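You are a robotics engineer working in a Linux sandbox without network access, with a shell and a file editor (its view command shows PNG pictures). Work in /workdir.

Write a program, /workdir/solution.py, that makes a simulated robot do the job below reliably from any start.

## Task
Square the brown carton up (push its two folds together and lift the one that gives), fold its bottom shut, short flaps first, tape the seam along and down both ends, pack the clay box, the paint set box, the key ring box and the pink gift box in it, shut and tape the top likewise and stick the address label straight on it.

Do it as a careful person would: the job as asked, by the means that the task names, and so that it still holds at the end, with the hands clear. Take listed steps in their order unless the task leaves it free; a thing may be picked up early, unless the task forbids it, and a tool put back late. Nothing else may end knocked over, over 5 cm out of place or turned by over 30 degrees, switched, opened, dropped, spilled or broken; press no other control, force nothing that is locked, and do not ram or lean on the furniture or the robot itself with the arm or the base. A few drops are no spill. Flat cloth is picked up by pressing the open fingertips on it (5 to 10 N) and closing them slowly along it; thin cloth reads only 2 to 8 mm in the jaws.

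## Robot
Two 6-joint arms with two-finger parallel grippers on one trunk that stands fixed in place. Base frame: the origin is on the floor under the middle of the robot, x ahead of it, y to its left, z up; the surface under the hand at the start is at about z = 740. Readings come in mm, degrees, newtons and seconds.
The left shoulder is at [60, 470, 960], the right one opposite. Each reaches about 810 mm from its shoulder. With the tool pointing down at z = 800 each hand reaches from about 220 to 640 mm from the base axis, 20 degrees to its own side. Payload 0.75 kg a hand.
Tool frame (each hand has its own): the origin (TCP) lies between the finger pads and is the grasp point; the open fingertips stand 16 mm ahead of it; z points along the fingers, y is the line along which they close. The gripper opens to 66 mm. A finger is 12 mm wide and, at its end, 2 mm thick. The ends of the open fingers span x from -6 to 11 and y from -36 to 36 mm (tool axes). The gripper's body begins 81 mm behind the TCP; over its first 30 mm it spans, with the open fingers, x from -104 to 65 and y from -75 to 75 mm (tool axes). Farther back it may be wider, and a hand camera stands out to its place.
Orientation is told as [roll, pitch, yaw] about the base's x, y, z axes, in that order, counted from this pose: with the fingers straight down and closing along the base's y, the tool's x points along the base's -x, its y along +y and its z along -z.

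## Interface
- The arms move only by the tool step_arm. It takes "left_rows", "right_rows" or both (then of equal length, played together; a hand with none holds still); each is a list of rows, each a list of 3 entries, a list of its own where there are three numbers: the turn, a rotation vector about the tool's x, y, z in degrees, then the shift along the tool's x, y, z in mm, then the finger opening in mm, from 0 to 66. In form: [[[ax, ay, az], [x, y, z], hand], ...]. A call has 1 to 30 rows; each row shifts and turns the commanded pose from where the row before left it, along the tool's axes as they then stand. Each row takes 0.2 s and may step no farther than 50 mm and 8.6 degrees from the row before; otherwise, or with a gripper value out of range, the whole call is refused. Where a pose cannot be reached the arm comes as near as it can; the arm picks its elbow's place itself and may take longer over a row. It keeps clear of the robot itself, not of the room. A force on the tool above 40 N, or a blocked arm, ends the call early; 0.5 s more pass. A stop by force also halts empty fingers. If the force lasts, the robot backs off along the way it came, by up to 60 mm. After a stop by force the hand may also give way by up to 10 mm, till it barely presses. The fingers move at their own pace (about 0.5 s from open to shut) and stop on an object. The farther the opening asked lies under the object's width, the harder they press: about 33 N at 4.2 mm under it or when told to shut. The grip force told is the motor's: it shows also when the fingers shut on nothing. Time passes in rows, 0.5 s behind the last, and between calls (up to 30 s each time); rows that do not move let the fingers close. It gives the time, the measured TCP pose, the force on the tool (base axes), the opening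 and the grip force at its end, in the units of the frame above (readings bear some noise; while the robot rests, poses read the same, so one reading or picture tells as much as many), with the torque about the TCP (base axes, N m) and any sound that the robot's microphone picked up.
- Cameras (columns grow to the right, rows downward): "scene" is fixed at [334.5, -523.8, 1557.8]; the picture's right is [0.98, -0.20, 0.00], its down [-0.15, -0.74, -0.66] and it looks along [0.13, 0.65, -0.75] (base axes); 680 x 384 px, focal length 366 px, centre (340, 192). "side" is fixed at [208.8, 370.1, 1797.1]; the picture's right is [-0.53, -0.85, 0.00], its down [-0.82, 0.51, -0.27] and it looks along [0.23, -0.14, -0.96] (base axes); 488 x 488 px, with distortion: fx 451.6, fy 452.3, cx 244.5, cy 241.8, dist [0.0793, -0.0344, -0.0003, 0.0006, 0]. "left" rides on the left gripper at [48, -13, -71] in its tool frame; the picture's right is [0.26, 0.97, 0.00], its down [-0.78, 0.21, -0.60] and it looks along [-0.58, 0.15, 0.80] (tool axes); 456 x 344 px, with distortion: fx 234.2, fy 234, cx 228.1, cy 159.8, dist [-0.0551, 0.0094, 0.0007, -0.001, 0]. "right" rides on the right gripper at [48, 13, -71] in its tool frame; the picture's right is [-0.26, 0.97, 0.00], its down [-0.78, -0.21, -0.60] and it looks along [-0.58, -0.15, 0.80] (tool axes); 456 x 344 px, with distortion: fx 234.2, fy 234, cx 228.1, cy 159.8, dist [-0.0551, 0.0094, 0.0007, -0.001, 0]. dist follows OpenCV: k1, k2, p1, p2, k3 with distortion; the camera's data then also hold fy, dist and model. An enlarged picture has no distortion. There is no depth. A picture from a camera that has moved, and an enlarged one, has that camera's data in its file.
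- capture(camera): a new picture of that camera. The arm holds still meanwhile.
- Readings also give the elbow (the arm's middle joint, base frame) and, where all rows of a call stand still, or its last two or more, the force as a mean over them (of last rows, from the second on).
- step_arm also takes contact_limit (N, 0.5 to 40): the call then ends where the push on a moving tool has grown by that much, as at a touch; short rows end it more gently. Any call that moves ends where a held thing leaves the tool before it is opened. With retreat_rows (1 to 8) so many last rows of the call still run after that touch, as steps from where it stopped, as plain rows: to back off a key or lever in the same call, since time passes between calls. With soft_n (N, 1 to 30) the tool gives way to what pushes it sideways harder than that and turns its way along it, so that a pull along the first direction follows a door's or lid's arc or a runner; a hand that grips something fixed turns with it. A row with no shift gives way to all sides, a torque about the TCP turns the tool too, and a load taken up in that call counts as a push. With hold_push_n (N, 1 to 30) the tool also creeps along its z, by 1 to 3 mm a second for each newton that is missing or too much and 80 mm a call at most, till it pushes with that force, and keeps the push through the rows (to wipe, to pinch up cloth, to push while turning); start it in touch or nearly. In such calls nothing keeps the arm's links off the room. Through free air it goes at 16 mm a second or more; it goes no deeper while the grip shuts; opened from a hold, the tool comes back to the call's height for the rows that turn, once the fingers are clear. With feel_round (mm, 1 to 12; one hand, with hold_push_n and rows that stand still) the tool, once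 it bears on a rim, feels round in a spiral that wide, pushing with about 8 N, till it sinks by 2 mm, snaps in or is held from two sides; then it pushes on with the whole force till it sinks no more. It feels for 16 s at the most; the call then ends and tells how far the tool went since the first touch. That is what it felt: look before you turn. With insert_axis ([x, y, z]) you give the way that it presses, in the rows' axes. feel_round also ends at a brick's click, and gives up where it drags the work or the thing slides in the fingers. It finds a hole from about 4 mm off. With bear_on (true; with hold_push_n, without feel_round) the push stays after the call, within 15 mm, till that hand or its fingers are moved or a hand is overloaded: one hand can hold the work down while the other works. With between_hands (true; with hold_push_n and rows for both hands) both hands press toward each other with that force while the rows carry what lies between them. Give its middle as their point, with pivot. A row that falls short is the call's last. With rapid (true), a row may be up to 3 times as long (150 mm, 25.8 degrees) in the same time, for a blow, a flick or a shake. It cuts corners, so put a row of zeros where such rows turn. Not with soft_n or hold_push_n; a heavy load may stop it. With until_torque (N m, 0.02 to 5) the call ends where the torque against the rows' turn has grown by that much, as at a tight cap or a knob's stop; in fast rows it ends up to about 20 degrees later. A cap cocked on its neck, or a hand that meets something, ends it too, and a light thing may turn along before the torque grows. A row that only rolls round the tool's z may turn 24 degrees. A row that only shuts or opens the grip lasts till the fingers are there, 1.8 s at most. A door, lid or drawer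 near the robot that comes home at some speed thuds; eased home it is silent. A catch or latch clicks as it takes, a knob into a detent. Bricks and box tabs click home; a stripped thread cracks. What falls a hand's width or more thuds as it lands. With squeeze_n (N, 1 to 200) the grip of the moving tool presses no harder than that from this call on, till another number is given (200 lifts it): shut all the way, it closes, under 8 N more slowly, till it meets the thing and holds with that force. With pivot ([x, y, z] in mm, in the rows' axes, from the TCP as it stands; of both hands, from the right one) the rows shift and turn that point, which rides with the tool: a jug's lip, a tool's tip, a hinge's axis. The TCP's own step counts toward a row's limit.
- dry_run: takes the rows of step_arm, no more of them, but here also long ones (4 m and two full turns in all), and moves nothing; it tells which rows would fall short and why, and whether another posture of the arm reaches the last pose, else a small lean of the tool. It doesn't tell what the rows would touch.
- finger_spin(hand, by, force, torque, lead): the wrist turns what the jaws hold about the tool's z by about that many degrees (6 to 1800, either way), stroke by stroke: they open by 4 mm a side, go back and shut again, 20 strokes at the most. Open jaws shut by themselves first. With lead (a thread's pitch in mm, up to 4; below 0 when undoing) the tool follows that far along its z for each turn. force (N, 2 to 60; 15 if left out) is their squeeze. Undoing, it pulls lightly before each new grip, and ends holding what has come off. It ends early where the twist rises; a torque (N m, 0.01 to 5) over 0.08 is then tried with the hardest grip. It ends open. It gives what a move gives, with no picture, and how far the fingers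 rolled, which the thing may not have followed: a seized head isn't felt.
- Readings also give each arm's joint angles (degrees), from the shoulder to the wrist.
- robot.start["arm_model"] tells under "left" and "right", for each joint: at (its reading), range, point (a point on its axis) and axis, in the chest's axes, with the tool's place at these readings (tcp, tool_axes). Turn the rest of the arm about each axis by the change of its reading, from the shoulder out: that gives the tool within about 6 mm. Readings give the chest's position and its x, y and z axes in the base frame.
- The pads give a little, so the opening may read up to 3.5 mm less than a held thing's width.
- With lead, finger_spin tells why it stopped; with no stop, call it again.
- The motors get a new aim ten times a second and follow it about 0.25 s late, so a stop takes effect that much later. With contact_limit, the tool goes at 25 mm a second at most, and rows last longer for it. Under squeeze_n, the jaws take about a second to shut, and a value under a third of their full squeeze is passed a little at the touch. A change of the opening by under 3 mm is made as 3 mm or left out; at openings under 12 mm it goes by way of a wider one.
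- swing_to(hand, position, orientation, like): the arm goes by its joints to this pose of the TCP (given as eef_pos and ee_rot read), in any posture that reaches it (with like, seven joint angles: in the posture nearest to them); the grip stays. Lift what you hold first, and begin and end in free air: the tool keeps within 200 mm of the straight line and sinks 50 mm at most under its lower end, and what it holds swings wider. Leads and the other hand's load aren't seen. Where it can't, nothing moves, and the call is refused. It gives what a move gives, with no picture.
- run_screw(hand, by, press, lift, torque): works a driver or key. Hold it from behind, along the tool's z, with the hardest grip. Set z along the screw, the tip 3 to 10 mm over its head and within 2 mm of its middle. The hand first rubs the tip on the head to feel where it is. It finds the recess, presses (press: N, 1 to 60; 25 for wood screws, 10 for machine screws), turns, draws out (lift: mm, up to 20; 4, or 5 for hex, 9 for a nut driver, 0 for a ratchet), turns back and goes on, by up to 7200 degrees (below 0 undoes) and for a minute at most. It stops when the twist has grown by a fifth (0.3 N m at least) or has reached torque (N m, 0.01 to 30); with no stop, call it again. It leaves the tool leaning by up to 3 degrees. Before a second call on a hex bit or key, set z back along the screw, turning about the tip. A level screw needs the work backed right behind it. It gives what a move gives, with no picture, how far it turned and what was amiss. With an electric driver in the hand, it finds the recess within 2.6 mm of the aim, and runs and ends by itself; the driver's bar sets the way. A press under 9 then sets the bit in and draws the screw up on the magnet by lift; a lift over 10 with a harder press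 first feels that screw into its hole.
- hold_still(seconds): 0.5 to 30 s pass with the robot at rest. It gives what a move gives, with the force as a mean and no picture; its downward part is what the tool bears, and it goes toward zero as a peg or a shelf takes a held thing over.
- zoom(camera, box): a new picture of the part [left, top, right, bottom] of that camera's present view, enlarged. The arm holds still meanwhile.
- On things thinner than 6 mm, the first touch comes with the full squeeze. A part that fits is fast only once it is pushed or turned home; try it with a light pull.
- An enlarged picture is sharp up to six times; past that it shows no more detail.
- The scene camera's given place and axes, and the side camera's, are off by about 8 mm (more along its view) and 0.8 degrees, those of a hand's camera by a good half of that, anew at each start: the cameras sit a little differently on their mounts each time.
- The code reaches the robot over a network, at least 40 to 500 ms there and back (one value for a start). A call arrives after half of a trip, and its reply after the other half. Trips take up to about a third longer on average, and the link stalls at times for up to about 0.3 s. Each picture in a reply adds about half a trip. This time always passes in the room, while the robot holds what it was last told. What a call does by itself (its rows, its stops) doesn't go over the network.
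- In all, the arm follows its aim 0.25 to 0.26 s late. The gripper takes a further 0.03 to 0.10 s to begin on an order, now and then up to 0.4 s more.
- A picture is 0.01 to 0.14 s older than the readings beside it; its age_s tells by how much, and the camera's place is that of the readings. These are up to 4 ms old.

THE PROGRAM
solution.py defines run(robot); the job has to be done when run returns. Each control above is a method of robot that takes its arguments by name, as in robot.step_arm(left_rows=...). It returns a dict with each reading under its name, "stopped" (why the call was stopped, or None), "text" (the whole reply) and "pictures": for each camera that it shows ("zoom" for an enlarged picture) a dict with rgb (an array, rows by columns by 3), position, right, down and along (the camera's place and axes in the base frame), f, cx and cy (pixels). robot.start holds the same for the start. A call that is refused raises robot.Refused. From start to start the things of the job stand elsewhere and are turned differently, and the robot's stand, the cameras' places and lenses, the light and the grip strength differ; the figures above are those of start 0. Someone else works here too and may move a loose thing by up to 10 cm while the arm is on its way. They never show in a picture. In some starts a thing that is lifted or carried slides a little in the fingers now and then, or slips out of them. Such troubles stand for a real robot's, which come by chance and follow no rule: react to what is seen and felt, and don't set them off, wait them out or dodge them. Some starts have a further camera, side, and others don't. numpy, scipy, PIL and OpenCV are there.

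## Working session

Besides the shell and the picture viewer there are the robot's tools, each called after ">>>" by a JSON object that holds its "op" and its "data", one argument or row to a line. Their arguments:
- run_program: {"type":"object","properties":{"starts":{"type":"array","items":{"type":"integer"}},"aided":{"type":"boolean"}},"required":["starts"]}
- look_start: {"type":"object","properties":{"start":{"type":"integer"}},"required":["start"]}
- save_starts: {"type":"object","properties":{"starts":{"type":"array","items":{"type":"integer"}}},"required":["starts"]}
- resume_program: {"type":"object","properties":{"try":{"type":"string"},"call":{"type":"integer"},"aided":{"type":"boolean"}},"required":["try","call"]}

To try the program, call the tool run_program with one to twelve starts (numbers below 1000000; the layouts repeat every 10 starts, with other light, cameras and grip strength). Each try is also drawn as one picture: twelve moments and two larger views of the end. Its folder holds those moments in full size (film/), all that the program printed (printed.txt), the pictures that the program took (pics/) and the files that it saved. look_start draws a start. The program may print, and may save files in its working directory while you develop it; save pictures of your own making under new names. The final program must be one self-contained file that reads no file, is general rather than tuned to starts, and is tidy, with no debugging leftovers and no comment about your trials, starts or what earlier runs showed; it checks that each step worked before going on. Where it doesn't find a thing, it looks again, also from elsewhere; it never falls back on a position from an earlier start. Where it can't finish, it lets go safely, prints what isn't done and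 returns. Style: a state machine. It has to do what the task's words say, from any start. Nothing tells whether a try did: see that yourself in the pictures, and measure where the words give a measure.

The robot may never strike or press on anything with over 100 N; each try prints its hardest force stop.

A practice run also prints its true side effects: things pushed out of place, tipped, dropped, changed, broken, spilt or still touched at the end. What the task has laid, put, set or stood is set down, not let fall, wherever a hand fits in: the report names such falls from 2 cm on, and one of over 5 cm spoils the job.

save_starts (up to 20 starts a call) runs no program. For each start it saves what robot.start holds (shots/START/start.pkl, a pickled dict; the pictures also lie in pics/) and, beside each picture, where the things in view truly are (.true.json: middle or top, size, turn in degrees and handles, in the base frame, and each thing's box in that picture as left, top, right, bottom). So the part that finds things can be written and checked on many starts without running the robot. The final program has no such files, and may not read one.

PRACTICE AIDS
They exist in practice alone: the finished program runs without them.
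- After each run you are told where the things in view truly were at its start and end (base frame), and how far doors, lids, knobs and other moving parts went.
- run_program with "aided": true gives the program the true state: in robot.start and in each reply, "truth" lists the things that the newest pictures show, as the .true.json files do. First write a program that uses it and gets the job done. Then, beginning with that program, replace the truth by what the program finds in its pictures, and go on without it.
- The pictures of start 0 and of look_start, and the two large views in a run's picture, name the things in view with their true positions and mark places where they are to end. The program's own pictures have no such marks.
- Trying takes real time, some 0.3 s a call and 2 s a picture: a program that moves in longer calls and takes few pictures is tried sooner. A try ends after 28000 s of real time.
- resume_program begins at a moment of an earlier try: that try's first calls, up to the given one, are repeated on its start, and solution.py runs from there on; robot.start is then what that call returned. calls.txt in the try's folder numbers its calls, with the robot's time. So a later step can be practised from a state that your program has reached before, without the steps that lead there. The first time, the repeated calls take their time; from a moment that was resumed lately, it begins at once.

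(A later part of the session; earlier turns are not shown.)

>>> {"op": "run_program", "data": {
  "starts": [90,91,92,93,94,95,96,97,98,99,105,108],
  "aided": true
}}

```text
start 90: the program ran to its end; ended at 1160 s after 558 calls; force stops 0; side effects: none; picture: runs/121_start90/film.png
truly, at the start (base frame, mm): brown carton middle [430.0, 100.0, 742.0], turned -90.0 degrees; clay box middle [523.0, 544.0, 765.0], turned 8.0 degrees; brown carton inside top [385.0, 100.0, 818.0], turned -90.0 degrees; paint set box middle [530.0, 464.0, 763.0], turned 1.0 degrees; key ring box middle [538.0, 384.0, 761.0], turned 11.0 degrees; pink gift box middle [546.0, 305.0, 767.0], turned -2.0 degrees; address label middle [469.0, -250.0, 815.0], turned -90.0 degrees; brown carton back bottom flap middle [341.0, -50.0, 751.0], turned to 0.0 degrees (shut 90.0, open 0.0); brown carton front bottom flap middle [341.0, 100.0, 742.0], turned to 0.0 degrees (shut 90.0, open 0.0); brown carton left bottom flap middle [345.0, 135.0, 748.0], turned to 0.0 degrees (shut 90.0, open 0.0); brown carton back wall middle [430.0, -50.0, 751.0], turned to 178.0 degrees (shut 90.0, open 0.0); brown carton left wall middle [430.0, 135.0, 748.0], turned to 2.0 degrees (shut 90.0, open 0.0); brown carton back top flap middle [519.0, -50.0, 751.0], turned to 0.0 degrees (shut 90.0, open 0.0); brown carton front top flap middle [519.0, 100.0, 742.0], turned to 0.0 degrees (shut 90.0, open 0.0); brown carton left top flap middle [515.0, 135.0, 748.0], turned to 0.0 degrees (shut 90.0, open 0.0); order ware board middle [529.0, 424.0, 744.0], turned 5.0 degrees
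truly, at the end (base frame, mm): brown carton middle [370.0, -94.0, 792.0], turned 139.0 degrees; address label middle [411.0, -48.0, 845.0], turned -130.0 degrees; brown carton front top flap middle [395.0, -65.0, 843.0], turned to 90.5 degrees (shut 90.0, open 0.0); brown carton back top flap middle [441.0, -3.0, 843.0], turned to 90.7 degrees (shut 90.0, open 0.0); brown carton left top flap middle [474.0, -84.0, 831.0], turned to 102.3 degrees (shut 90.0, open 0.0); brown carton right top flap middle [362.0, 16.0, 830.0], turned to 104.4 degrees (shut 90.0, open 0.0); brown carton left wall middle [503.0, -107.0, 792.0], turned to 87.5 degrees (shut 90.0, open 0.0); brown carton back wall middle [466.0, 26.0, 792.0], turned to 92.5 degrees (shut 90.0, open 0.0); brown carton right wall middle [333.0, 39.0, 792.0], turned to 87.5 degrees (shut 90.0, open 0.0); label feeder middle [495.0, -250.0, 777.0], turned -90.0 degrees; red tape gun middle [455.0, -406.0, 769.0], turned -2.0 degrees
truly, parts that move: brown carton back bottom flap turns from 90 (shut) to 0 (open) degrees: 0 at the start, -3.3 to 90.7 on the way, 90 at the end; brown carton front bottom flap turns from 90 (shut) to 0 (open) degrees: 0 at the start, -1.8 to 90.7 on the way, 90 at the end; brown carton left bottom flap turns from 90 (shut) to 0 (open) degrees: 0 at the start, -0.6 to 172 on the way, 89.7 at the end; brown carton back wall turns from 90 (shut) to 0 (open) degrees: 178 at the start, 70 to 178 on the way, 92.5 at the end; brown carton left wall turns from 90 (shut) to 0 (open) degrees: 2 at the start, 2 to 110 on the way, 87.5 at the end; brown carton back top flap turns from 90 (shut) to 0 (open) degrees: 0 at the start, -114.6 to 90.8 on the way, 90.7 at the end; brown carton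 front top flap turns from 90 (shut) to 0 (open) degrees: 0 at the start, -119.3 to 90.8 on the way, 90.5 at the end; brown carton left top flap turns from 90 (shut) to 0 (open) degrees: 0 at the start, 0 to 172 on the way, 102.3 at the end
All done.
ended in press_label

start 91: the program ran to its end; ended at 1055 s after 553 calls; force stops 0; side effects: none; picture: runs/121_start91/film.png
truly, at the start (base frame, mm): brown carton middle [430.0, 100.0, 742.0], turned -90.0 degrees; clay box middle [463.0, 557.0, 765.0], turned -4.0 degrees; brown carton inside top [385.0, 100.0, 818.0], turned -90.0 degrees; paint set box middle [453.0, 478.0, 763.0], turned -11.0 degrees; key ring box middle [443.0, 399.0, 761.0], turned -1.0 degrees; pink gift box middle [433.0, 319.0, 767.0], turned -14.0 degrees; address label middle [469.0, -250.0, 815.0], turned -90.0 degrees; brown carton back bottom flap middle [341.0, -50.0, 751.0], turned to 0.0 degrees (shut 90.0, open 0.0); brown carton front bottom flap middle [341.0, 100.0, 742.0], turned to 0.0 degrees (shut 90.0, open 0.0); brown carton left bottom flap middle [345.0, 135.0, 748.0], turned to 0.0 degrees (shut 90.0, open 0.0); brown carton back wall middle [430.0, -50.0, 751.0], turned to 178.0 degrees (shut 90.0, open 0.0); brown carton left wall middle [430.0, 135.0, 748.0], turned to 2.0 degrees (shut 90.0, open 0.0); brown carton back top flap middle [519.0, -50.0, 751.0], turned to 0.0 degrees (shut 90.0, open 0.0); brown carton front top flap middle [519.0, 100.0, 742.0], turned to 0.0 degrees (shut 90.0, open 0.0); brown carton left top flap middle [515.0, 135.0, 748.0], turned to 0.0 degrees (shut 90.0, open 0.0); order ware board middle [443.0, 439.0, 744.0], turned -7.0 degrees
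truly, at the end (base frame, mm): brown carton middle [373.0, -90.0, 792.0], turned 140.0 degrees; address label middle [409.0, -45.0, 845.0], turned -130.0 degrees; brown carton front top flap middle [397.0, -61.0, 843.0], turned to 90.5 degrees (shut 90.0, open 0.0); brown carton back top flap middle [443.0, 2.0, 843.0], turned to 90.6 degrees (shut 90.0, open 0.0); brown carton left top flap middle [476.0, -79.0, 832.0], turned to 101.3 degrees (shut 90.0, open 0.0); brown carton right top flap middle [364.0, 20.0, 832.0], turned to 101.3 degrees (shut 90.0, open 0.0); brown carton left wall middle [505.0, -102.0, 792.0], turned to 87.5 degrees (shut 90.0, open 0.0); brown carton back wall middle [467.0, 31.0, 792.0], turned to 92.5 degrees (shut 90.0, open 0.0); brown carton right wall middle [335.0, 43.0, 792.0], turned to 87.5 degrees (shut 90.0, open 0.0); label feeder middle [495.0, -250.0, 777.0], turned -90.0 degrees; red tape gun middle [453.0, -406.0, 769.0], turned -1.0 degrees
truly, parts that move: brown carton back bottom flap turns from 90 (shut) to 0 (open) degrees: 0 at the start, -2.3 to 90.7 on the way, 90 at the end; brown carton front bottom flap turns from 90 (shut) to 0 (open) degrees: 0 at the start, -4 to 90.7 on the way, 90 at the end; brown carton left bottom flap turns from 90 (shut) to 0 (open) degrees: 0 at the start, -0.4 to 172 on the way, 89.7 at the end; brown carton back wall turns from 90 (shut) to 0 (open) degrees: 178 at the start, 71.6 to 178 on the way, 92.5 at the end; brown carton left wall turns from 90 (shut) to 0 (open) degrees: 2 at the start, 2 to 108.4 on the way, 87.5 at the end; brown carton back top flap turns from 90 (shut) to 0 (open) degrees: 0 at the start, -112.9 to 90.7 on the way, 90.6 at the end; brown carton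 front top flap turns from 90 (shut) to 0 (open) degrees: 0 at the start, -120.2 to 90.8 on the way, 90.5 at the end; brown carton left top flap turns from 90 (shut) to 0 (open) degrees: 0 at the start, 0 to 172 on the way, 101.3 at the end
All done.
ended in press_label

start 92: the program ran to its end; ended at 1173 s after 544 calls; force stops 0; side effects: none; picture: runs/121_start92/film.png
truly, at the start (base frame, mm): brown carton middle [448.0, 87.0, 742.0], turned -97.0 degrees; clay box middle [449.0, 291.0, 765.0], turned 175.0 degrees; brown carton inside top [404.0, 92.0, 818.0], turned -97.0 degrees; paint set box middle [460.0, 370.0, 763.0], turned 168.0 degrees; key ring box middle [471.0, 449.0, 761.0], turned 178.0 degrees; pink gift box middle [482.0, 528.0, 767.0], turned 165.0 degrees; address label middle [481.0, -255.0, 815.0], turned -96.0 degrees; brown carton back bottom flap middle [342.0, -51.0, 751.0], turned to 0.0 degrees (shut 90.0, open 0.0); brown carton back wall middle [430.0, -62.0, 751.0], turned to 178.0 degrees (shut 90.0, open 0.0); brown carton front bottom flap middle [360.0, 98.0, 742.0], turned to 0.0 degrees (shut 90.0, open 0.0); order ware board middle [471.0, 409.0, 744.0], turned 172.0 degrees; brown carton left bottom flap middle [368.0, 132.0, 748.0], turned to 0.0 degrees (shut 90.0, open 0.0); brown carton left wall middle [452.0, 122.0, 748.0], turned to 2.0 degrees (shut 90.0, open 0.0); brown carton back top flap middle [518.0, -73.0, 751.0], turned to 0.0 degrees (shut 90.0, open 0.0); brown carton front top flap middle [536.0, 76.0, 742.0], turned to 0.0 degrees (shut 90.0, open 0.0); brown carton left top flap middle [537.0, 111.0, 748.0], turned to 0.0 degrees (shut 90.0, open 0.0)
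truly, at the end (base frame, mm): brown carton middle [370.0, -94.0, 792.0], turned 140.0 degrees; address label middle [410.0, -50.0, 845.0], turned -129.0 degrees; brown carton front top flap middle [394.0, -64.0, 843.0], turned to 90.5 degrees (shut 90.0, open 0.0); brown carton back top flap middle [440.0, -2.0, 843.0], turned to 90.8 degrees (shut 90.0, open 0.0); brown carton left top flap middle [474.0, -82.0, 831.0], turned to 101.9 degrees (shut 90.0, open 0.0); brown carton right top flap middle [361.0, 16.0, 830.0], turned to 103.7 degrees (shut 90.0, open 0.0); brown carton left wall middle [503.0, -105.0, 792.0], turned to 88.1 degrees (shut 90.0, open 0.0); brown carton back wall middle [465.0, 27.0, 792.0], turned to 91.9 degrees (shut 90.0, open 0.0); brown carton right wall middle [331.0, 39.0, 792.0], turned to 88.1 degrees (shut 90.0, open 0.0); label feeder middle [507.0, -258.0, 777.0], turned -96.0 degrees; red tape gun middle [456.0, -433.0, 769.0], turned -5.0 degrees
truly, parts that move: brown carton back bottom flap turns from 90 (shut) to 0 (open) degrees: 0 at the start, -4.5 to 90.8 on the way, 90 at the end; brown carton back wall turns from 90 (shut) to 0 (open) degrees: 178 at the start, 72.6 to 178 on the way, 91.9 at the end; brown carton front bottom flap turns from 90 (shut) to 0 (open) degrees: 0 at the start, -0.3 to 90.8 on the way, 90 at the end; brown carton left bottom flap turns from 90 (shut) to 0 (open) degrees: 0 at the start, -0.3 to 172 on the way, 89.7 at the end; brown carton left wall turns from 90 (shut) to 0 (open) degrees: 2 at the start, 2 to 107.4 on the way, 88.1 at the end; brown carton back top flap turns from 90 (shut) to 0 (open) degrees: 0 at the start, -113.3 to 90.9 on the way, 90.8 at the end; brown carton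 front top flap turns from 90 (shut) to 0 (open) degrees: 0 at the start, -119.6 to 90.7 on the way, 90.5 at the end; brown carton left top flap turns from 90 (shut) to 0 (open) degrees: 0 at the start, 0 to 172 on the way, 101.9 at the end
All done.
ended in press_label

start 93: the program ran to its end; ended at 1165 s after 571 calls; force stops 0; side effects: none; picture: runs/121_start93/film.png
truly, at the start (base frame, mm): clay box middle [466.0, 301.0, 765.0], turned -167.0 degrees; brown carton inside top [417.0, 118.0, 818.0], turned -106.0 degrees; paint set box middle [453.0, 380.0, 763.0], turned -174.0 degrees; key ring box middle [439.0, 458.0, 761.0], turned -164.0 degrees; pink gift box middle [425.0, 537.0, 767.0], turned -177.0 degrees; address label middle [423.0, -260.0, 815.0], turned -94.0 degrees; red tape gun middle [457.0, -412.0, 769.0], turned -2.0 degrees; order ware board middle [450.0, 420.0, 744.0], turned -170.0 degrees; orange t-shirt middle [694.0, -658.0, 772.0], its own corners (two of the hem, then the upper outer ends) [[690.0, -579.0, 741.0], [698.0, -651.0, 741.0], [596.0, -707.0, 741.0], [771.0, -603.0, 741.0]], the middle of its top edge [672.0, -742.0, 745.0], 21% lying open; door lever middle [89.0, 671.0, 1021.0], turned to -0.0 degrees (shut 0.0, open 40.0); brown carton left bottom flap middle [387.0, 162.0, 748.0], turned to 0.0 degrees (shut 90.0, open 0.0); label feeder middle [449.0, -262.0, 777.0], turned -94.0 degrees; brown carton front bottom flap middle [374.0, 129.0, 742.0], turned to 0.0 degrees (shut 90.0, open 0.0); brown carton left wall middle [469.0, 139.0, 748.0], turned to 2.0 degrees (shut 90.0, open 0.0)
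truly, at the end (base frame, mm): brown carton middle [379.0, -106.0, 792.0], turned 140.0 degrees; address label middle [418.0, -65.0, 845.0], turned -130.0 degrees; brown carton front top flap middle [404.0, -77.0, 843.0], turned to 90.5 degrees (shut 90.0, open 0.0); brown carton back top flap middle [449.0, -14.0, 843.0], turned to 90.7 degrees (shut 90.0, open 0.0); brown carton left top flap middle [483.0, -94.0, 832.0], turned to 101.1 degrees (shut 90.0, open 0.0); brown carton right top flap middle [370.0, 3.0, 831.0], turned to 102.5 degrees (shut 90.0, open 0.0); brown carton left wall middle [513.0, -117.0, 792.0], turned to 87.9 degrees (shut 90.0, open 0.0); brown carton back wall middle [474.0, 15.0, 792.0], turned to 92.1 degrees (shut 90.0, open 0.0); brown carton right wall middle [341.0, 26.0, 792.0], turned to 87.9 degrees (shut 90.0, open 0.0); label feeder middle [449.0, -262.0, 777.0], turned -94.0 degrees; red tape gun middle [456.0, -413.0, 769.0], turned -4.0 degrees
truly, parts that move: door lever turns from 0 (shut) to 40 (open) degrees: -0 at the start, -0 to -0 on the way, -0 at the end; brown carton left bottom flap turns from 90 (shut) to 0 (open) degrees: 0 at the start, -0.4 to 172 on the way, 89.7 at the end; brown carton front bottom flap turns from 90 (shut) to 0 (open) degrees: 0 at the start, -1.5 to 90.8 on the way, 90 at the end; brown carton left wall turns from 90 (shut) to 0 (open) degrees: 2 at the start, 2 to 108.8 on the way, 87.9 at the end; brown carton back bottom flap turns from 90 (shut) to 0 (open) degrees: 0 at the start, -2 to 90.7 on the way, 90 at the end; brown carton left top flap turns from 90 (shut) to 0 (open) degrees: 0 at the start, 0 to 171.4 on the way, 101.1 at the end; brown carton front top flap turns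 from 90 (shut) to 0 (open) degrees: 0 at the start, -118.8 to 90.7 on the way, 90.5 at the end; brown carton right bottom flap turns from 90 (shut) to 0 (open) degrees: -0 at the start, -0.1 to 172 on the way, 89.8 at the end
All done.
ended in press_label

start 94: the program ran to its end; ended at 1064 s after 572 calls; force stops 0; side effects: none; picture: runs/121_start94/film.png
truly, at the start (base frame, mm): brown carton middle [430.0, 100.0, 742.0], turned -90.0 degrees; clay box middle [341.0, 411.0, 765.0], turned 111.0 degrees; brown carton inside top [385.0, 100.0, 818.0], turned -90.0 degrees; paint set box middle [417.0, 436.0, 763.0], turned 104.0 degrees; key ring box middle [493.0, 461.0, 761.0], turned 114.0 degrees; pink gift box middle [568.0, 487.0, 767.0], turned 101.0 degrees; address label middle [469.0, -250.0, 815.0], turned -90.0 degrees; red tape gun middle [454.0, -405.0, 769.0], turned 0.0 degrees; brown carton left bottom flap middle [345.0, 135.0, 748.0], turned to 0.0 degrees (shut 90.0, open 0.0); order ware board middle [456.0, 444.0, 744.0], turned 108.0 degrees; brown carton left wall middle [430.0, 135.0, 748.0], turned to 2.0 degrees (shut 90.0, open 0.0); brown carton front bottom flap middle [341.0, 100.0, 742.0], turned to 0.0 degrees (shut 90.0, open 0.0); orange t-shirt middle [694.0, -658.0, 772.0], its own corners (two of the hem, then the upper outer ends) [[689.0, -579.0, 741.0], [698.0, -651.0, 741.0], [596.0, -708.0, 741.0], [771.0, -604.0, 741.0]], the middle of its top edge [672.0, -742.0, 745.0], 21% lying open; brown carton left top flap middle [515.0, 135.0, 748.0], turned to 0.0 degrees (shut 90.0, open 0.0); label feeder middle [495.0, -250.0, 777.0], turned -90.0 degrees; brown carton front top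 flap middle [519.0, 100.0, 742.0], turned to 0.0 degrees (shut 90.0, open 0.0)
truly, at the end (base frame, mm): brown carton middle [374.0, -96.0, 792.0], turned 140.0 degrees; address label middle [411.0, -51.0, 845.0], turned -130.0 degrees; brown carton front top flap middle [398.0, -66.0, 843.0], turned to 90.4 degrees (shut 90.0, open 0.0); brown carton back top flap middle [443.0, -3.0, 843.0], turned to 90.6 degrees (shut 90.0, open 0.0); brown carton left top flap middle [477.0, -83.0, 831.0], turned to 101.5 degrees (shut 90.0, open 0.0); brown carton right top flap middle [364.0, 14.0, 831.0], turned to 101.8 degrees (shut 90.0, open 0.0); brown carton left wall middle [507.0, -106.0, 792.0], turned to 87.5 degrees (shut 90.0, open 0.0); brown carton back wall middle [467.0, 26.0, 792.0], turned to 92.5 degrees (shut 90.0, open 0.0); brown carton right wall middle [335.0, 37.0, 792.0], turned to 87.5 degrees (shut 90.0, open 0.0); label feeder middle [495.0, -250.0, 777.0], turned -90.0 degrees; red tape gun middle [452.0, -408.0, 769.0], turned -1.0 degrees
truly, parts that move: brown carton left bottom flap turns from 90 (shut) to 0 (open) degrees: 0 at the start, -0.6 to 172 on the way, 89.7 at the end; brown carton left wall turns from 90 (shut) to 0 (open) degrees: 2 at the start, 2 to 107 on the way, 87.5 at the end; brown carton front bottom flap turns from 90 (shut) to 0 (open) degrees: 0 at the start, -2.1 to 90.7 on the way, 90 at the end; brown carton left top flap turns from 90 (shut) to 0 (open) degrees: 0 at the start, 0 to 172 on the way, 101.5 at the end; brown carton front top flap turns from 90 (shut) to 0 (open) degrees: 0 at the start, -117.1 to 90.6 on the way, 90.4 at the end; door lever turns from 0 (shut) to 40 (open) degrees: -0 at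 the start, -0 to -0 on the way, -0 at the end; brown carton back bottom flap turns from 90 (shut) to 0 (open) degrees: 0 at the start, -1.7 to 90.6 on the way, 90 at the end; brown carton back wall turns from 90 (shut) to 0 (open) degrees: 178 at the start, 73 to 178 on the way, 92.5 at the end
All done.
ended in press_label

start 95: the program ran to its end; ended at 1104 s after 569 calls; force stops 0; side effects: none; picture: runs/121_start95/film.png
truly, at the start (base frame, mm): brown carton middle [480.0, 100.0, 742.0], turned -90.0 degrees; clay box middle [462.0, 573.0, 765.0], turned 0.0 degrees; brown carton inside top [435.0, 100.0, 818.0], turned -90.0 degrees; paint set box middle [458.0, 494.0, 763.0], turned -7.0 degrees; key ring box middle [454.0, 414.0, 761.0], turned 3.0 degrees; pink gift box middle [451.0, 334.0, 767.0], turned -10.0 degrees; address label middle [519.0, -250.0, 815.0], turned -90.0 degrees; brown carton back bottom flap middle [391.0, -50.0, 751.0], turned to 0.0 degrees (shut 90.0, open 0.0); brown carton front bottom flap middle [391.0, 100.0, 742.0], turned to 0.0 degrees (shut 90.0, open 0.0); brown carton back wall middle [480.0, -50.0, 751.0], turned to 178.0 degrees (shut 90.0, open 0.0); brown carton left bottom flap middle [395.0, 135.0, 748.0], turned to 0.0 degrees (shut 90.0, open 0.0); order ware board middle [451.0, 454.0, 744.0], turned -3.0 degrees; brown carton left wall middle [480.0, 135.0, 748.0], turned to 2.0 degrees (shut 90.0, open 0.0); brown carton back top flap middle [569.0, -50.0, 751.0], turned to 0.0 degrees (shut 90.0, open 0.0); brown carton front top flap middle [569.0, 100.0, 742.0], turned to 0.0 degrees (shut 90.0, open 0.0); brown carton left top flap middle [565.0, 135.0, 748.0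], turned to 0.0 degrees (shut 90.0, open 0.0)
truly, at the end (base frame, mm): brown carton middle [368.0, -61.0, 792.0], turned 141.0 degrees; address label middle [404.0, -15.0, 845.0], turned -128.0 degrees; brown carton front top flap middle [392.0, -31.0, 843.0], turned to 90.4 degrees (shut 90.0, open 0.0); brown carton back top flap middle [435.0, 33.0, 843.0], turned to 90.5 degrees (shut 90.0, open 0.0); brown carton left top flap middle [470.0, -47.0, 833.0], turned to 99.2 degrees (shut 90.0, open 0.0); brown carton right top flap middle [357.0, 49.0, 833.0], turned to 99.1 degrees (shut 90.0, open 0.0); brown carton left wall middle [500.0, -69.0, 792.0], turned to 87.5 degrees (shut 90.0, open 0.0); brown carton back wall middle [459.0, 63.0, 792.0], turned to 92.5 degrees (shut 90.0, open 0.0); brown carton right wall middle [326.0, 71.0, 792.0], turned to 87.5 degrees (shut 90.0, open 0.0); label feeder middle [545.0, -250.0, 777.0], turned -90.0 degrees; red tape gun middle [504.0, -407.0, 769.0], turned -2.0 degrees
truly, parts that move: brown carton back bottom flap turns from 90 (shut) to 0 (open) degrees: 0 at the start, -2.7 to 90.8 on the way, 90 at the end; brown carton front bottom flap turns from 90 (shut) to 0 (open) degrees: 0 at the start, 0 to 90.8 on the way, 90 at the end; brown carton back wall turns from 90 (shut) to 0 (open) degrees: 178 at the start, 70.7 to 178 on the way, 92.5 at the end; brown carton left bottom flap turns from 90 (shut) to 0 (open) degrees: 0 at the start, -0.5 to 172 on the way, 89.7 at the end; brown carton left wall turns from 90 (shut) to 0 (open) degrees: 2 at the start, 2 to 109.3 on the way, 87.5 at the end; brown carton back top flap turns from 90 (shut) to 0 (open) degrees: 0 at the start, -113.4 to 90.6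 on the way, 90.5 at the end; brown carton front top flap turns from 90 (shut) to 0 (open) degrees: 0 at the start, -119.4 to 90.6 on the way, 90.4 at the end; brown carton left top flap turns from 90 (shut) to 0 (open) degrees: 0 at the start, 0 to 172 on the way, 99.2 at the end
All done.
ended in press_label

start 96: the program ran to its end; ended at 1068 s after 577 calls; force stops 0; side effects: none; picture: runs/121_start96/film.png
truly, at the start (base frame, mm): brown carton middle [430.0, 100.0, 742.0], turned -90.0 degrees; clay box middle [434.0, 284.0, 765.0], turned 179.0 degrees; brown carton inside top [385.0, 100.0, 818.0], turned -90.0 degrees; paint set box middle [439.0, 364.0, 763.0], turned 172.0 degrees; key ring box middle [445.0, 444.0, 761.0], turned -178.0 degrees; pink gift box middle [451.0, 524.0, 767.0], turned 169.0 degrees; address label middle [469.0, -250.0, 815.0], turned -90.0 degrees; brown carton back bottom flap middle [341.0, -50.0, 751.0], turned to 0.0 degrees (shut 90.0, open 0.0); brown carton front bottom flap middle [341.0, 100.0, 742.0], turned to 0.0 degrees (shut 90.0, open 0.0); brown carton left bottom flap middle [345.0, 135.0, 748.0], turned to 0.0 degrees (shut 90.0, open 0.0); brown carton back wall middle [430.0, -50.0, 751.0], turned to 178.0 degrees (shut 90.0, open 0.0); brown carton left wall middle [430.0, 135.0, 748.0], turned to 2.0 degrees (shut 90.0, open 0.0); order ware board middle [447.0, 404.0, 744.0], turned 176.0 degrees; brown carton back top flap middle [519.0, -50.0, 751.0], turned to 0.0 degrees (shut 90.0, open 0.0); brown carton front top flap middle [519.0, 100.0, 742.0], turned to 0.0 degrees (shut 90.0, open 0.0); brown carton left top flap middle [515.0, 135.0, 748.0], turned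 to 0.0 degrees (shut 90.0, open 0.0)
truly, at the end (base frame, mm): brown carton middle [373.0, -93.0, 792.0], turned 140.0 degrees; address label middle [411.0, -48.0, 845.0], turned -130.0 degrees; brown carton front top flap middle [397.0, -64.0, 843.0], turned to 90.5 degrees (shut 90.0, open 0.0); brown carton back top flap middle [443.0, -1.0, 843.0], turned to 90.6 degrees (shut 90.0, open 0.0); brown carton left top flap middle [476.0, -82.0, 832.0], turned to 101.4 degrees (shut 90.0, open 0.0); brown carton right top flap middle [364.0, 17.0, 831.0], turned to 102.5 degrees (shut 90.0, open 0.0); brown carton left wall middle [505.0, -105.0, 792.0], turned to 87.5 degrees (shut 90.0, open 0.0); brown carton back wall middle [467.0, 28.0, 792.0], turned to 92.5 degrees (shut 90.0, open 0.0); brown carton right wall middle [335.0, 40.0, 792.0], turned to 87.5 degrees (shut 90.0, open 0.0); label feeder middle [495.0, -250.0, 777.0], turned -90.0 degrees; red tape gun middle [455.0, -408.0, 769.0], turned -1.0 degrees
truly, parts that move: brown carton back bottom flap turns from 90 (shut) to 0 (open) degrees: 0 at the start, -1.7 to 90.7 on the way, 90 at the end; brown carton front bottom flap turns from 90 (shut) to 0 (open) degrees: 0 at the start, -3.4 to 90.7 on the way, 90 at the end; brown carton left bottom flap turns from 90 (shut) to 0 (open) degrees: 0 at the start, -1 to 172 on the way, 89.7 at the end; brown carton back wall turns from 90 (shut) to 0 (open) degrees: 178 at the start, 83.4 to 178 on the way, 92.5 at the end; brown carton left wall turns from 90 (shut) to 0 (open) degrees: 2 at the start, 2 to 96.6 on the way, 87.5 at the end; brown carton back top flap turns from 90 (shut) to 0 (open) degrees: 0 at the start, -114.3 to 90.7 on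 the way, 90.6 at the end; brown carton front top flap turns from 90 (shut) to 0 (open) degrees: 0 at the start, -116.9 to 90.7 on the way, 90.5 at the end; brown carton left top flap turns from 90 (shut) to 0 (open) degrees: 0 at the start, 0 to 172 on the way, 101.4 at the end
All done.
ended in press_label

start 97: the program ran to its end; ended at 1274 s after 598 calls; force stops 0; side effects: none; picture: runs/121_start97/film.png
truly, at the start (base frame, mm): brown carton middle [449.0, 88.0, 742.0], turned -80.0 degrees; clay box middle [425.0, 521.0, 765.0], turned 32.0 degrees; brown carton inside top [405.0, 80.0, 818.0], turned -80.0 degrees; paint set box middle [463.0, 451.0, 763.0], turned 25.0 degrees; key ring box middle [501.0, 380.0, 761.0], turned 35.0 degrees; pink gift box middle [540.0, 310.0, 767.0], turned 22.0 degrees; address label middle [440.0, -252.0, 815.0], turned -91.0 degrees; brown carton front bottom flap middle [362.0, 72.0, 742.0], turned to 0.0 degrees (shut 90.0, open 0.0); brown carton left bottom flap middle [359.0, 107.0, 748.0], turned to 0.0 degrees (shut 90.0, open 0.0); brown carton back bottom flap middle [388.0, -75.0, 751.0], turned to 0.0 degrees (shut 90.0, open 0.0); brown carton left wall middle [443.0, 122.0, 748.0], turned to 2.0 degrees (shut 90.0, open 0.0); brown carton back wall middle [475.0, -60.0, 751.0], turned to 178.0 degrees (shut 90.0, open 0.0); order ware board middle [478.0, 413.0, 744.0], turned 29.0 degrees; brown carton left top flap middle [527.0, 137.0, 748.0], turned to 0.0 degrees (shut 90.0, open 0.0); brown carton front top flap middle [537.0, 103.0, 742.0], turned to 0.0 degrees (shut 90.0, open 0.0); brown carton back top flap middle [563.0, -44.0, 751.0], turned to 0.0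 degrees (shut 90.0, open 0.0)
truly, at the end (base frame, mm): brown carton middle [372.0, -94.0, 792.0], turned 140.0 degrees; address label middle [410.0, -50.0, 845.0], turned -130.0 degrees; brown carton front top flap middle [397.0, -65.0, 843.0], turned to 90.4 degrees (shut 90.0, open 0.0); brown carton back top flap middle [441.0, -2.0, 843.0], turned to 90.7 degrees (shut 90.0, open 0.0); brown carton left top flap middle [475.0, -82.0, 831.0], turned to 101.9 degrees (shut 90.0, open 0.0); brown carton right top flap middle [362.0, 16.0, 829.0], turned to 104.9 degrees (shut 90.0, open 0.0); brown carton left wall middle [505.0, -105.0, 792.0], turned to 87.5 degrees (shut 90.0, open 0.0); brown carton back wall middle [466.0, 27.0, 792.0], turned to 92.5 degrees (shut 90.0, open 0.0); brown carton right wall middle [333.0, 38.0, 792.0], turned to 87.5 degrees (shut 90.0, open 0.0); label feeder middle [466.0, -253.0, 777.0], turned -91.0 degrees; red tape gun middle [480.0, -419.0, 769.0], turned -5.0 degrees
truly, parts that move: brown carton front bottom flap turns from 90 (shut) to 0 (open) degrees: 0 at the start, -3.5 to 90.7 on the way, 90 at the end; brown carton left bottom flap turns from 90 (shut) to 0 (open) degrees: 0 at the start, -1.2 to 172 on the way, 89.7 at the end; brown carton back bottom flap turns from 90 (shut) to 0 (open) degrees: 0 at the start, -2.3 to 90.7 on the way, 90 at the end; brown carton left wall turns from 90 (shut) to 0 (open) degrees: 2 at the start, 2 to 107.3 on the way, 87.5 at the end; brown carton back wall turns from 90 (shut) to 0 (open) degrees: 178 at the start, 72.7 to 178 on the way, 92.5 at the end; brown carton left top flap turns from 90 (shut) to 0 (open) degrees: 0 at the start, 0 to 172 on the way,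 101.9 at the end; brown carton front top flap turns from 90 (shut) to 0 (open) degrees: 0 at the start, -118.2 to 90.6 on the way, 90.4 at the end; brown carton back top flap turns from 90 (shut) to 0 (open) degrees: 0 at the start, -112.4 to 90.8 on the way, 90.7 at the end
All done.
ended in press_label

start 98: the program ran to its end; ended at 1133 s after 584 calls; force stops 0; side effects: none; picture: runs/121_start98/film.png
truly, at the start (base frame, mm): brown carton middle [380.0, 100.0, 742.0], turned -90.0 degrees; clay box middle [383.0, 292.0, 765.0], turned 176.0 degrees; brown carton inside top [335.0, 100.0, 818.0], turned -90.0 degrees; paint set box middle [392.0, 372.0, 763.0], turned 169.0 degrees; key ring box middle [402.0, 451.0, 761.0], turned 179.0 degrees; pink gift box middle [412.0, 531.0, 767.0], turned 166.0 degrees; address label middle [419.0, -250.0, 815.0], turned -90.0 degrees; brown carton back bottom flap middle [291.0, -50.0, 751.0], turned to 0.0 degrees (shut 90.0, open 0.0); brown carton back wall middle [380.0, -50.0, 751.0], turned to 178.0 degrees (shut 90.0, open 0.0); order ware board middle [402.0, 411.0, 744.0], turned 173.0 degrees; brown carton front bottom flap middle [291.0, 100.0, 742.0], turned to 0.0 degrees (shut 90.0, open 0.0); brown carton left bottom flap middle [295.0, 135.0, 748.0], turned to 0.0 degrees (shut 90.0, open 0.0); brown carton right wall middle [380.0, -85.0, 744.0], turned to 2.0 degrees (shut 90.0, open 0.0); brown carton left wall middle [380.0, 135.0, 748.0], turned to 2.0 degrees (shut 90.0, open 0.0); brown carton back top flap middle [469.0, -50.0, 751.0], turned to 0.0 degrees (shut 90.0, open 0.0); brown carton front top flap middle [469.0, 100.0, 742.0], turned to 0.0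 degrees (shut 90.0, open 0.0)
truly, at the end (base frame, mm): brown carton middle [366.0, -93.0, 792.0], turned 140.0 degrees; address label middle [406.0, -48.0, 845.0], turned -128.0 degrees; brown carton front top flap middle [391.0, -64.0, 843.0], turned to 90.4 degrees (shut 90.0, open 0.0); brown carton back top flap middle [436.0, -1.0, 843.0], turned to 90.6 degrees (shut 90.0, open 0.0); brown carton left top flap middle [469.0, -81.0, 832.0], turned to 100.2 degrees (shut 90.0, open 0.0); brown carton right top flap middle [357.0, 17.0, 832.0], turned to 100.3 degrees (shut 90.0, open 0.0); brown carton left wall middle [499.0, -104.0, 792.0], turned to 87.6 degrees (shut 90.0, open 0.0); brown carton back wall middle [460.0, 29.0, 792.0], turned to 92.4 degrees (shut 90.0, open 0.0); brown carton right wall middle [328.0, 40.0, 792.0], turned to 87.6 degrees (shut 90.0, open 0.0); label feeder middle [445.0, -250.0, 777.0], turned -90.0 degrees; red tape gun middle [398.0, -407.0, 769.0], turned -1.0 degrees
truly, parts that move: brown carton back bottom flap turns from 90 (shut) to 0 (open) degrees: 0 at the start, -2.9 to 90.7 on the way, 90 at the end; brown carton back wall turns from 90 (shut) to 0 (open) degrees: 178 at the start, 74 to 178 on the way, 92.4 at the end; brown carton front bottom flap turns from 90 (shut) to 0 (open) degrees: 0 at the start, -5 to 90.7 on the way, 90 at the end; brown carton left bottom flap turns from 90 (shut) to 0 (open) degrees: 0 at the start, -1.2 to 172 on the way, 89.7 at the end; brown carton right wall turns from 90 (shut) to 0 (open) degrees: 2 at the start, 2 to 106 on the way, 87.6 at the end; brown carton left wall turns from 90 (shut) to 0 (open) degrees: 2 at the start, 2 to 106 on the way, 87.6 at the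 end; brown carton back top flap turns from 90 (shut) to 0 (open) degrees: 0 at the start, -108.5 to 90.7 on the way, 90.6 at the end; brown carton front top flap turns from 90 (shut) to 0 (open) degrees: 0 at the start, -120.2 to 90.6 on the way, 90.4 at the end
All done.
ended in press_label

start 99: the program ran to its end; ended at 761 s after 413 calls; force stops 5, the hardest at 42 N; side effects: ca clay was dropped, not set down; clay box was let fall 21 cm into its place; picture: runs/121_start99/film.png
truly, at the start (base frame, mm): brown carton middle [430.0, 100.0, 742.0], turned -90.0 degrees; clay box middle [344.0, 476.0, 765.0], turned 67.0 degrees; brown carton inside top [385.0, 100.0, 818.0], turned -90.0 degrees; paint set box middle [415.0, 441.0, 763.0], turned 60.0 degrees; key ring box middle [487.0, 406.0, 761.0], turned 70.0 degrees; pink gift box middle [559.0, 370.0, 767.0], turned 57.0 degrees; address label middle [469.0, -250.0, 815.0], turned -90.0 degrees; brown carton back bottom flap middle [341.0, -50.0, 751.0], turned to 0.0 degrees (shut 90.0, open 0.0); brown carton front bottom flap middle [341.0, 100.0, 742.0], turned to 0.0 degrees (shut 90.0, open 0.0); brown carton left bottom flap middle [345.0, 135.0, 748.0], turned to 0.0 degrees (shut 90.0, open 0.0); order ware board middle [449.0, 419.0, 744.0], turned 64.0 degrees; brown carton back wall middle [430.0, -50.0, 751.0], turned to 178.0 degrees (shut 90.0, open 0.0); brown carton left wall middle [430.0, 135.0, 748.0], turned to 2.0 degrees (shut 90.0, open 0.0); brown carton back top flap middle [519.0, -50.0, 751.0], turned to 0.0 degrees (shut 90.0, open 0.0); brown carton front top flap middle [519.0, 100.0, 742.0], turned to 0.0 degrees (shut 90.0, open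 0.0); brown carton left top flap middle [515.0, 135.0, 748.0], turned to 0.0 degrees (shut 90.0, open 0.0)
truly, at the end (base frame, mm): brown carton middle [373.0, -48.0, 792.0], turned 145.0 degrees; clay box middle [437.0, 35.0, 763.0], turned -25.0 degrees; brown carton inside top [417.0, 16.0, 748.0], turned 145.0 degrees; paint set box middle [415.0, 441.0, 763.0], turned 60.0 degrees; key ring box middle [487.0, 406.0, 761.0], turned 70.0 degrees; pink gift box middle [559.0, 370.0, 767.0], turned 57.0 degrees; address label middle [469.0, -250.0, 815.0], turned -90.0 degrees; red tape gun middle [450.0, -409.0, 769.0], turned -3.0 degrees; door lever middle [89.0, 671.0, 1021.0], turned to -0.0 degrees (shut 0.0, open 40.0); order ware board middle [449.0, 419.0, 744.0], turned 64.0 degrees; label feeder middle [495.0, -250.0, 777.0], turned -90.0 degrees; brown carton right top flap middle [322.0, 81.0, 877.0], turned to -0.0 degrees (shut 90.0, open 0.0); brown carton back top flap middle [473.0, 109.0, 864.0], turned to -56.9 degrees (shut 90.0, open 0.0); brown carton front top flap middle [354.0, -74.0, 863.0], turned to -59.0 degrees (shut 90.0, open 0.0); brown carton right wall middle [322.0, 81.0, 792.0], turned to 87.4 degrees (shut 90.0, open 0.0)
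truly, parts that move: brown carton back bottom flap turns from 90 (shut) to 0 (open) degrees: 0 at the start, -4.7 to 90.9 on the way, 90 at the end; brown carton front bottom flap turns from 90 (shut) to 0 (open) degrees: 0 at the start, 0 to 90.9 on the way, 90.1 at the end; brown carton left bottom flap turns from 90 (shut) to 0 (open) degrees: 0 at the start, -0.2 to 172 on the way, 89.8 at the end; brown carton back wall turns from 90 (shut) to 0 (open) degrees: 178 at the start, 68.4 to 178 on the way, 92.6 at the end; brown carton left wall turns from 90 (shut) to 0 (open) degrees: 2 at the start, 2 to 111.6 on the way, 87.4 at the end; brown carton back top flap turns from 90 (shut) to 0 (open) degrees: 0 at the start, -114.2 to 1.2 on the way, -56.9 at the end; brown carton front top flap turns from 90 (shut) to 0 (open) degrees: 0 at the start, -120 to 3.6 on the way, -59 at the end; brown carton left top flap turns from 90 (shut) to 0 (open) degrees: 0 at the start, 0 to 0 on the way, 0 at the end
put_box: stopped in row 18 (left hand): the held thing left the tool; the commanded pose is now the measured one
take_box: stopped in row 1 (left hand): the force on the tool passed its limit at 40 N (the readings are from after the stop); the commanded pose is now the measured one
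take_box: stopped in row 1 (left hand): the force on the tool passed its limit at 40 N (the readings are from after the stop); the commanded pose is now the measured one
take_box: stopped in row 1 (left hand): the force on the tool passed its limit at 40 N (the readings are from after the stop); the commanded pose is now the measured one
take_box: stopped in row 1 (left hand): the force on the tool passed its limit at 40 N (the readings are from after the stop); the commanded pose is now the measured one
take_box: stopped in row 1 (left hand): the force on the tool passed its limit at 42 N (the readings are from after the stop); the commanded pose is now the measured one
Not done: pack the boxes; shut and tape its top; stick the label on
ended in recover

start 105: the program ran to its end; ended at 1149 s after 589 calls; force stops 0; side effects: none; picture: runs/121_start105/film.png
truly, at the start (base frame, mm): brown carton middle [480.0, 100.0, 742.0], turned -90.0 degrees; clay box middle [462.0, 573.0, 765.0], turned 0.0 degrees; brown carton inside top [435.0, 100.0, 818.0], turned -90.0 degrees; paint set box middle [458.0, 494.0, 763.0], turned -7.0 degrees; key ring box middle [454.0, 414.0, 761.0], turned 3.0 degrees; pink gift box middle [451.0, 334.0, 767.0], turned -10.0 degrees; address label middle [519.0, -250.0, 815.0], turned -90.0 degrees; order ware board middle [451.0, 454.0, 744.0], turned -3.0 degrees; brown carton back bottom flap middle [391.0, -50.0, 751.0], turned to 0.0 degrees (shut 90.0, open 0.0); door lever middle [139.0, 671.0, 1021.0], turned to -0.0 degrees (shut 0.0, open 40.0); brown carton right bottom flap middle [395.0, -85.0, 744.0], turned to -0.0 degrees (shut 90.0, open 0.0); brown carton front bottom flap middle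 [391.0, 100.0, 742.0], turned to 0.0 degrees (shut 90.0, open 0.0); brown carton left bottom flap middle [395.0, 135.0, 748.0], turned to 0.0 degrees (shut 90.0, open 0.0); brown carton back wall middle [480.0, -50.0, 751.0], turned to 178.0 degrees (shut 90.0, open 0.0); brown carton right wall middle [480.0, -85.0, 744.0], turned to 2.0 degrees (shut 90.0, open 0.0); brown carton left wall middle [480.0, 135.0, 748.0], turned to 2.0 degrees (shut 90.0, open 0.0)
truly, at the end (base frame, mm): brown carton middle [366.0, -61.0, 792.0], turned 141.0 degrees; address label middle [401.0, -16.0, 845.0], turned -128.0 degrees; brown carton front top flap middle [389.0, -32.0, 843.0], turned to 90.4 degrees (shut 90.0, open 0.0); brown carton back top flap middle [433.0, 33.0, 843.0], turned to 90.6 degrees (shut 90.0, open 0.0); brown carton left top flap middle [468.0, -47.0, 833.0], turned to 99.2 degrees (shut 90.0, open 0.0); brown carton right top flap middle [354.0, 48.0, 831.0], turned to 101.8 degrees (shut 90.0, open 0.0); brown carton left wall middle [499.0, -69.0, 792.0], turned to 87.6 degrees (shut 90.0, open 0.0); brown carton back wall middle [457.0, 62.0, 792.0], turned to 92.4 degrees (shut 90.0, open 0.0); brown carton right wall middle [324.0, 70.0, 792.0], turned to 87.6 degrees (shut 90.0, open 0.0); label feeder middle [545.0, -250.0, 777.0], turned -90.0 degrees; red tape gun middle [506.0, -407.0, 769.0], turned -2.0 degrees
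truly, parts that move: brown carton back bottom flap turns from 90 (shut) to 0 (open) degrees: 0 at the start, -2.2 to 90.8 on the way, 90 at the end; door lever turns from 0 (shut) to 40 (open) degrees: -0 at the start, -0 to -0 on the way, -0 at the end; brown carton right bottom flap turns from 90 (shut) to 0 (open) degrees: -0 at the start, -0 to 172 on the way, 89.8 at the end; brown carton front bottom flap turns from 90 (shut) to 0 (open) degrees: 0 at the start, 0 to 90.7 on the way, 90 at the end; brown carton left bottom flap turns from 90 (shut) to 0 (open) degrees: 0 at the start, -0.3 to 172 on the way, 89.7 at the end; brown carton back wall turns from 90 (shut) to 0 (open) degrees: 178 at the start, 71.4 to 178 on the way, 92.4 at the end; brown carton right wall turns from 90 (shut) to 0 (open) degrees: 2 at the start, 2 to 92.5 on the way, 87.6 at the end; brown carton left wall turns from 90 (shut) to 0 (open) degrees: 2 at the start, 2 to 108.6 on the way, 87.6 at the end
All done.
ended in press_label

start 108: the program ran to its end; ended at 1180 s after 601 calls; force stops 0; side effects: none; picture: runs/121_start108/film.png
truly, at the start (base frame, mm): brown carton middle [380.0, 100.0, 742.0], turned -90.0 degrees; clay box middle [382.0, 293.0, 765.0], turned 176.0 degrees; brown carton inside top [335.0, 100.0, 818.0], turned -90.0 degrees; paint set box middle [392.0, 372.0, 763.0], turned 169.0 degrees; key ring box middle [402.0, 451.0, 761.0], turned 179.0 degrees; pink gift box middle [412.0, 531.0, 767.0], turned 166.0 degrees; address label middle [419.0, -250.0, 815.0], turned -90.0 degrees; brown carton front bottom flap middle [291.0, 100.0, 742.0], turned to 0.0 degrees (shut 90.0, open 0.0); brown carton left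 bottom flap middle [295.0, 135.0, 748.0], turned to 0.0 degrees (shut 90.0, open 0.0); brown carton back bottom flap middle [291.0, -50.0, 751.0], turned to 0.0 degrees (shut 90.0, open 0.0); brown carton left wall middle [380.0, 135.0, 748.0], turned to 2.0 degrees (shut 90.0, open 0.0); brown carton back wall middle [380.0, -50.0, 751.0], turned to 178.0 degrees (shut 90.0, open 0.0); brown carton right bottom flap middle [295.0, -85.0, 744.0], turned to -0.0 degrees (shut 90.0, open 0.0); order ware board middle [402.0, 411.0, 744.0], turned 173.0 degrees; brown carton front top flap middle [469.0, 100.0, 742.0], turned to 0.0 degrees (shut 90.0, open 0.0); brown carton left top flap middle [465.0, 135.0, 748.0], turned to 0.0 degrees (shut 90.0, open 0.0)
truly, at the end (base frame, mm): brown carton middle [367.0, -94.0, 792.0], turned 140.0 degrees; address label middle [407.0, -48.0, 845.0], turned -129.0 degrees; brown carton front top flap middle [391.0, -65.0, 843.0], turned to 90.4 degrees (shut 90.0, open 0.0); brown carton back top flap middle [436.0, -1.0, 843.0], turned to 90.7 degrees (shut 90.0, open 0.0); brown carton left top flap middle [470.0, -82.0, 831.0], turned to 101.7 degrees (shut 90.0, open 0.0); brown carton right top flap middle [357.0, 16.0, 829.0], turned to 105.0 degrees (shut 90.0, open 0.0); brown carton left wall middle [500.0, -105.0, 792.0], turned to 87.6 degrees (shut 90.0, open 0.0); brown carton back wall middle [461.0, 28.0, 792.0], turned to 92.4 degrees (shut 90.0, open 0.0); brown carton right wall middle [328.0, 39.0, 792.0], turned to 87.6 degrees (shut 90.0, open 0.0); label feeder middle [445.0, -250.0, 777.0], turned -90.0 degrees; red tape gun middle [415.0, -406.0, 769.0], turned -3.0 degrees
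truly, parts that move: brown carton front bottom flap turns from 90 (shut) to 0 (open) degrees: 0 at the start, -1.5 to 90.7 on the way, 90 at the end; brown carton left bottom flap turns from 90 (shut) to 0 (open) degrees: 0 at the start, -0.1 to 172 on the way, 89.7 at the end; brown carton back bottom flap turns from 90 (shut) to 0 (open) degrees: 0 at the start, -2.6 to 90.7 on the way, 90 at the end; brown carton left wall turns from 90 (shut) to 0 (open) degrees: 2 at the start, 2 to 107.6 on the way, 87.6 at the end; brown carton back wall turns from 90 (shut) to 0 (open) degrees: 178 at the start, 72.4 to 178 on the way, 92.4 at the end; brown carton right bottom flap turns from 90 (shut) to 0 (open) degrees: -0 at the start, -0 to 172 on the way, 89.7 at the end; brown carton front top flap turns from 90 (shut) to 0 (open) degrees: 0 at the start, -119.2 to 90.6 on the way, 90.4 at the end; brown carton left top flap turns from 90 (shut) to 0 (open) degrees: 0 at the start, -0.4 to 172 on the way, 101.7 at the end
All done.
ended in press_label
```

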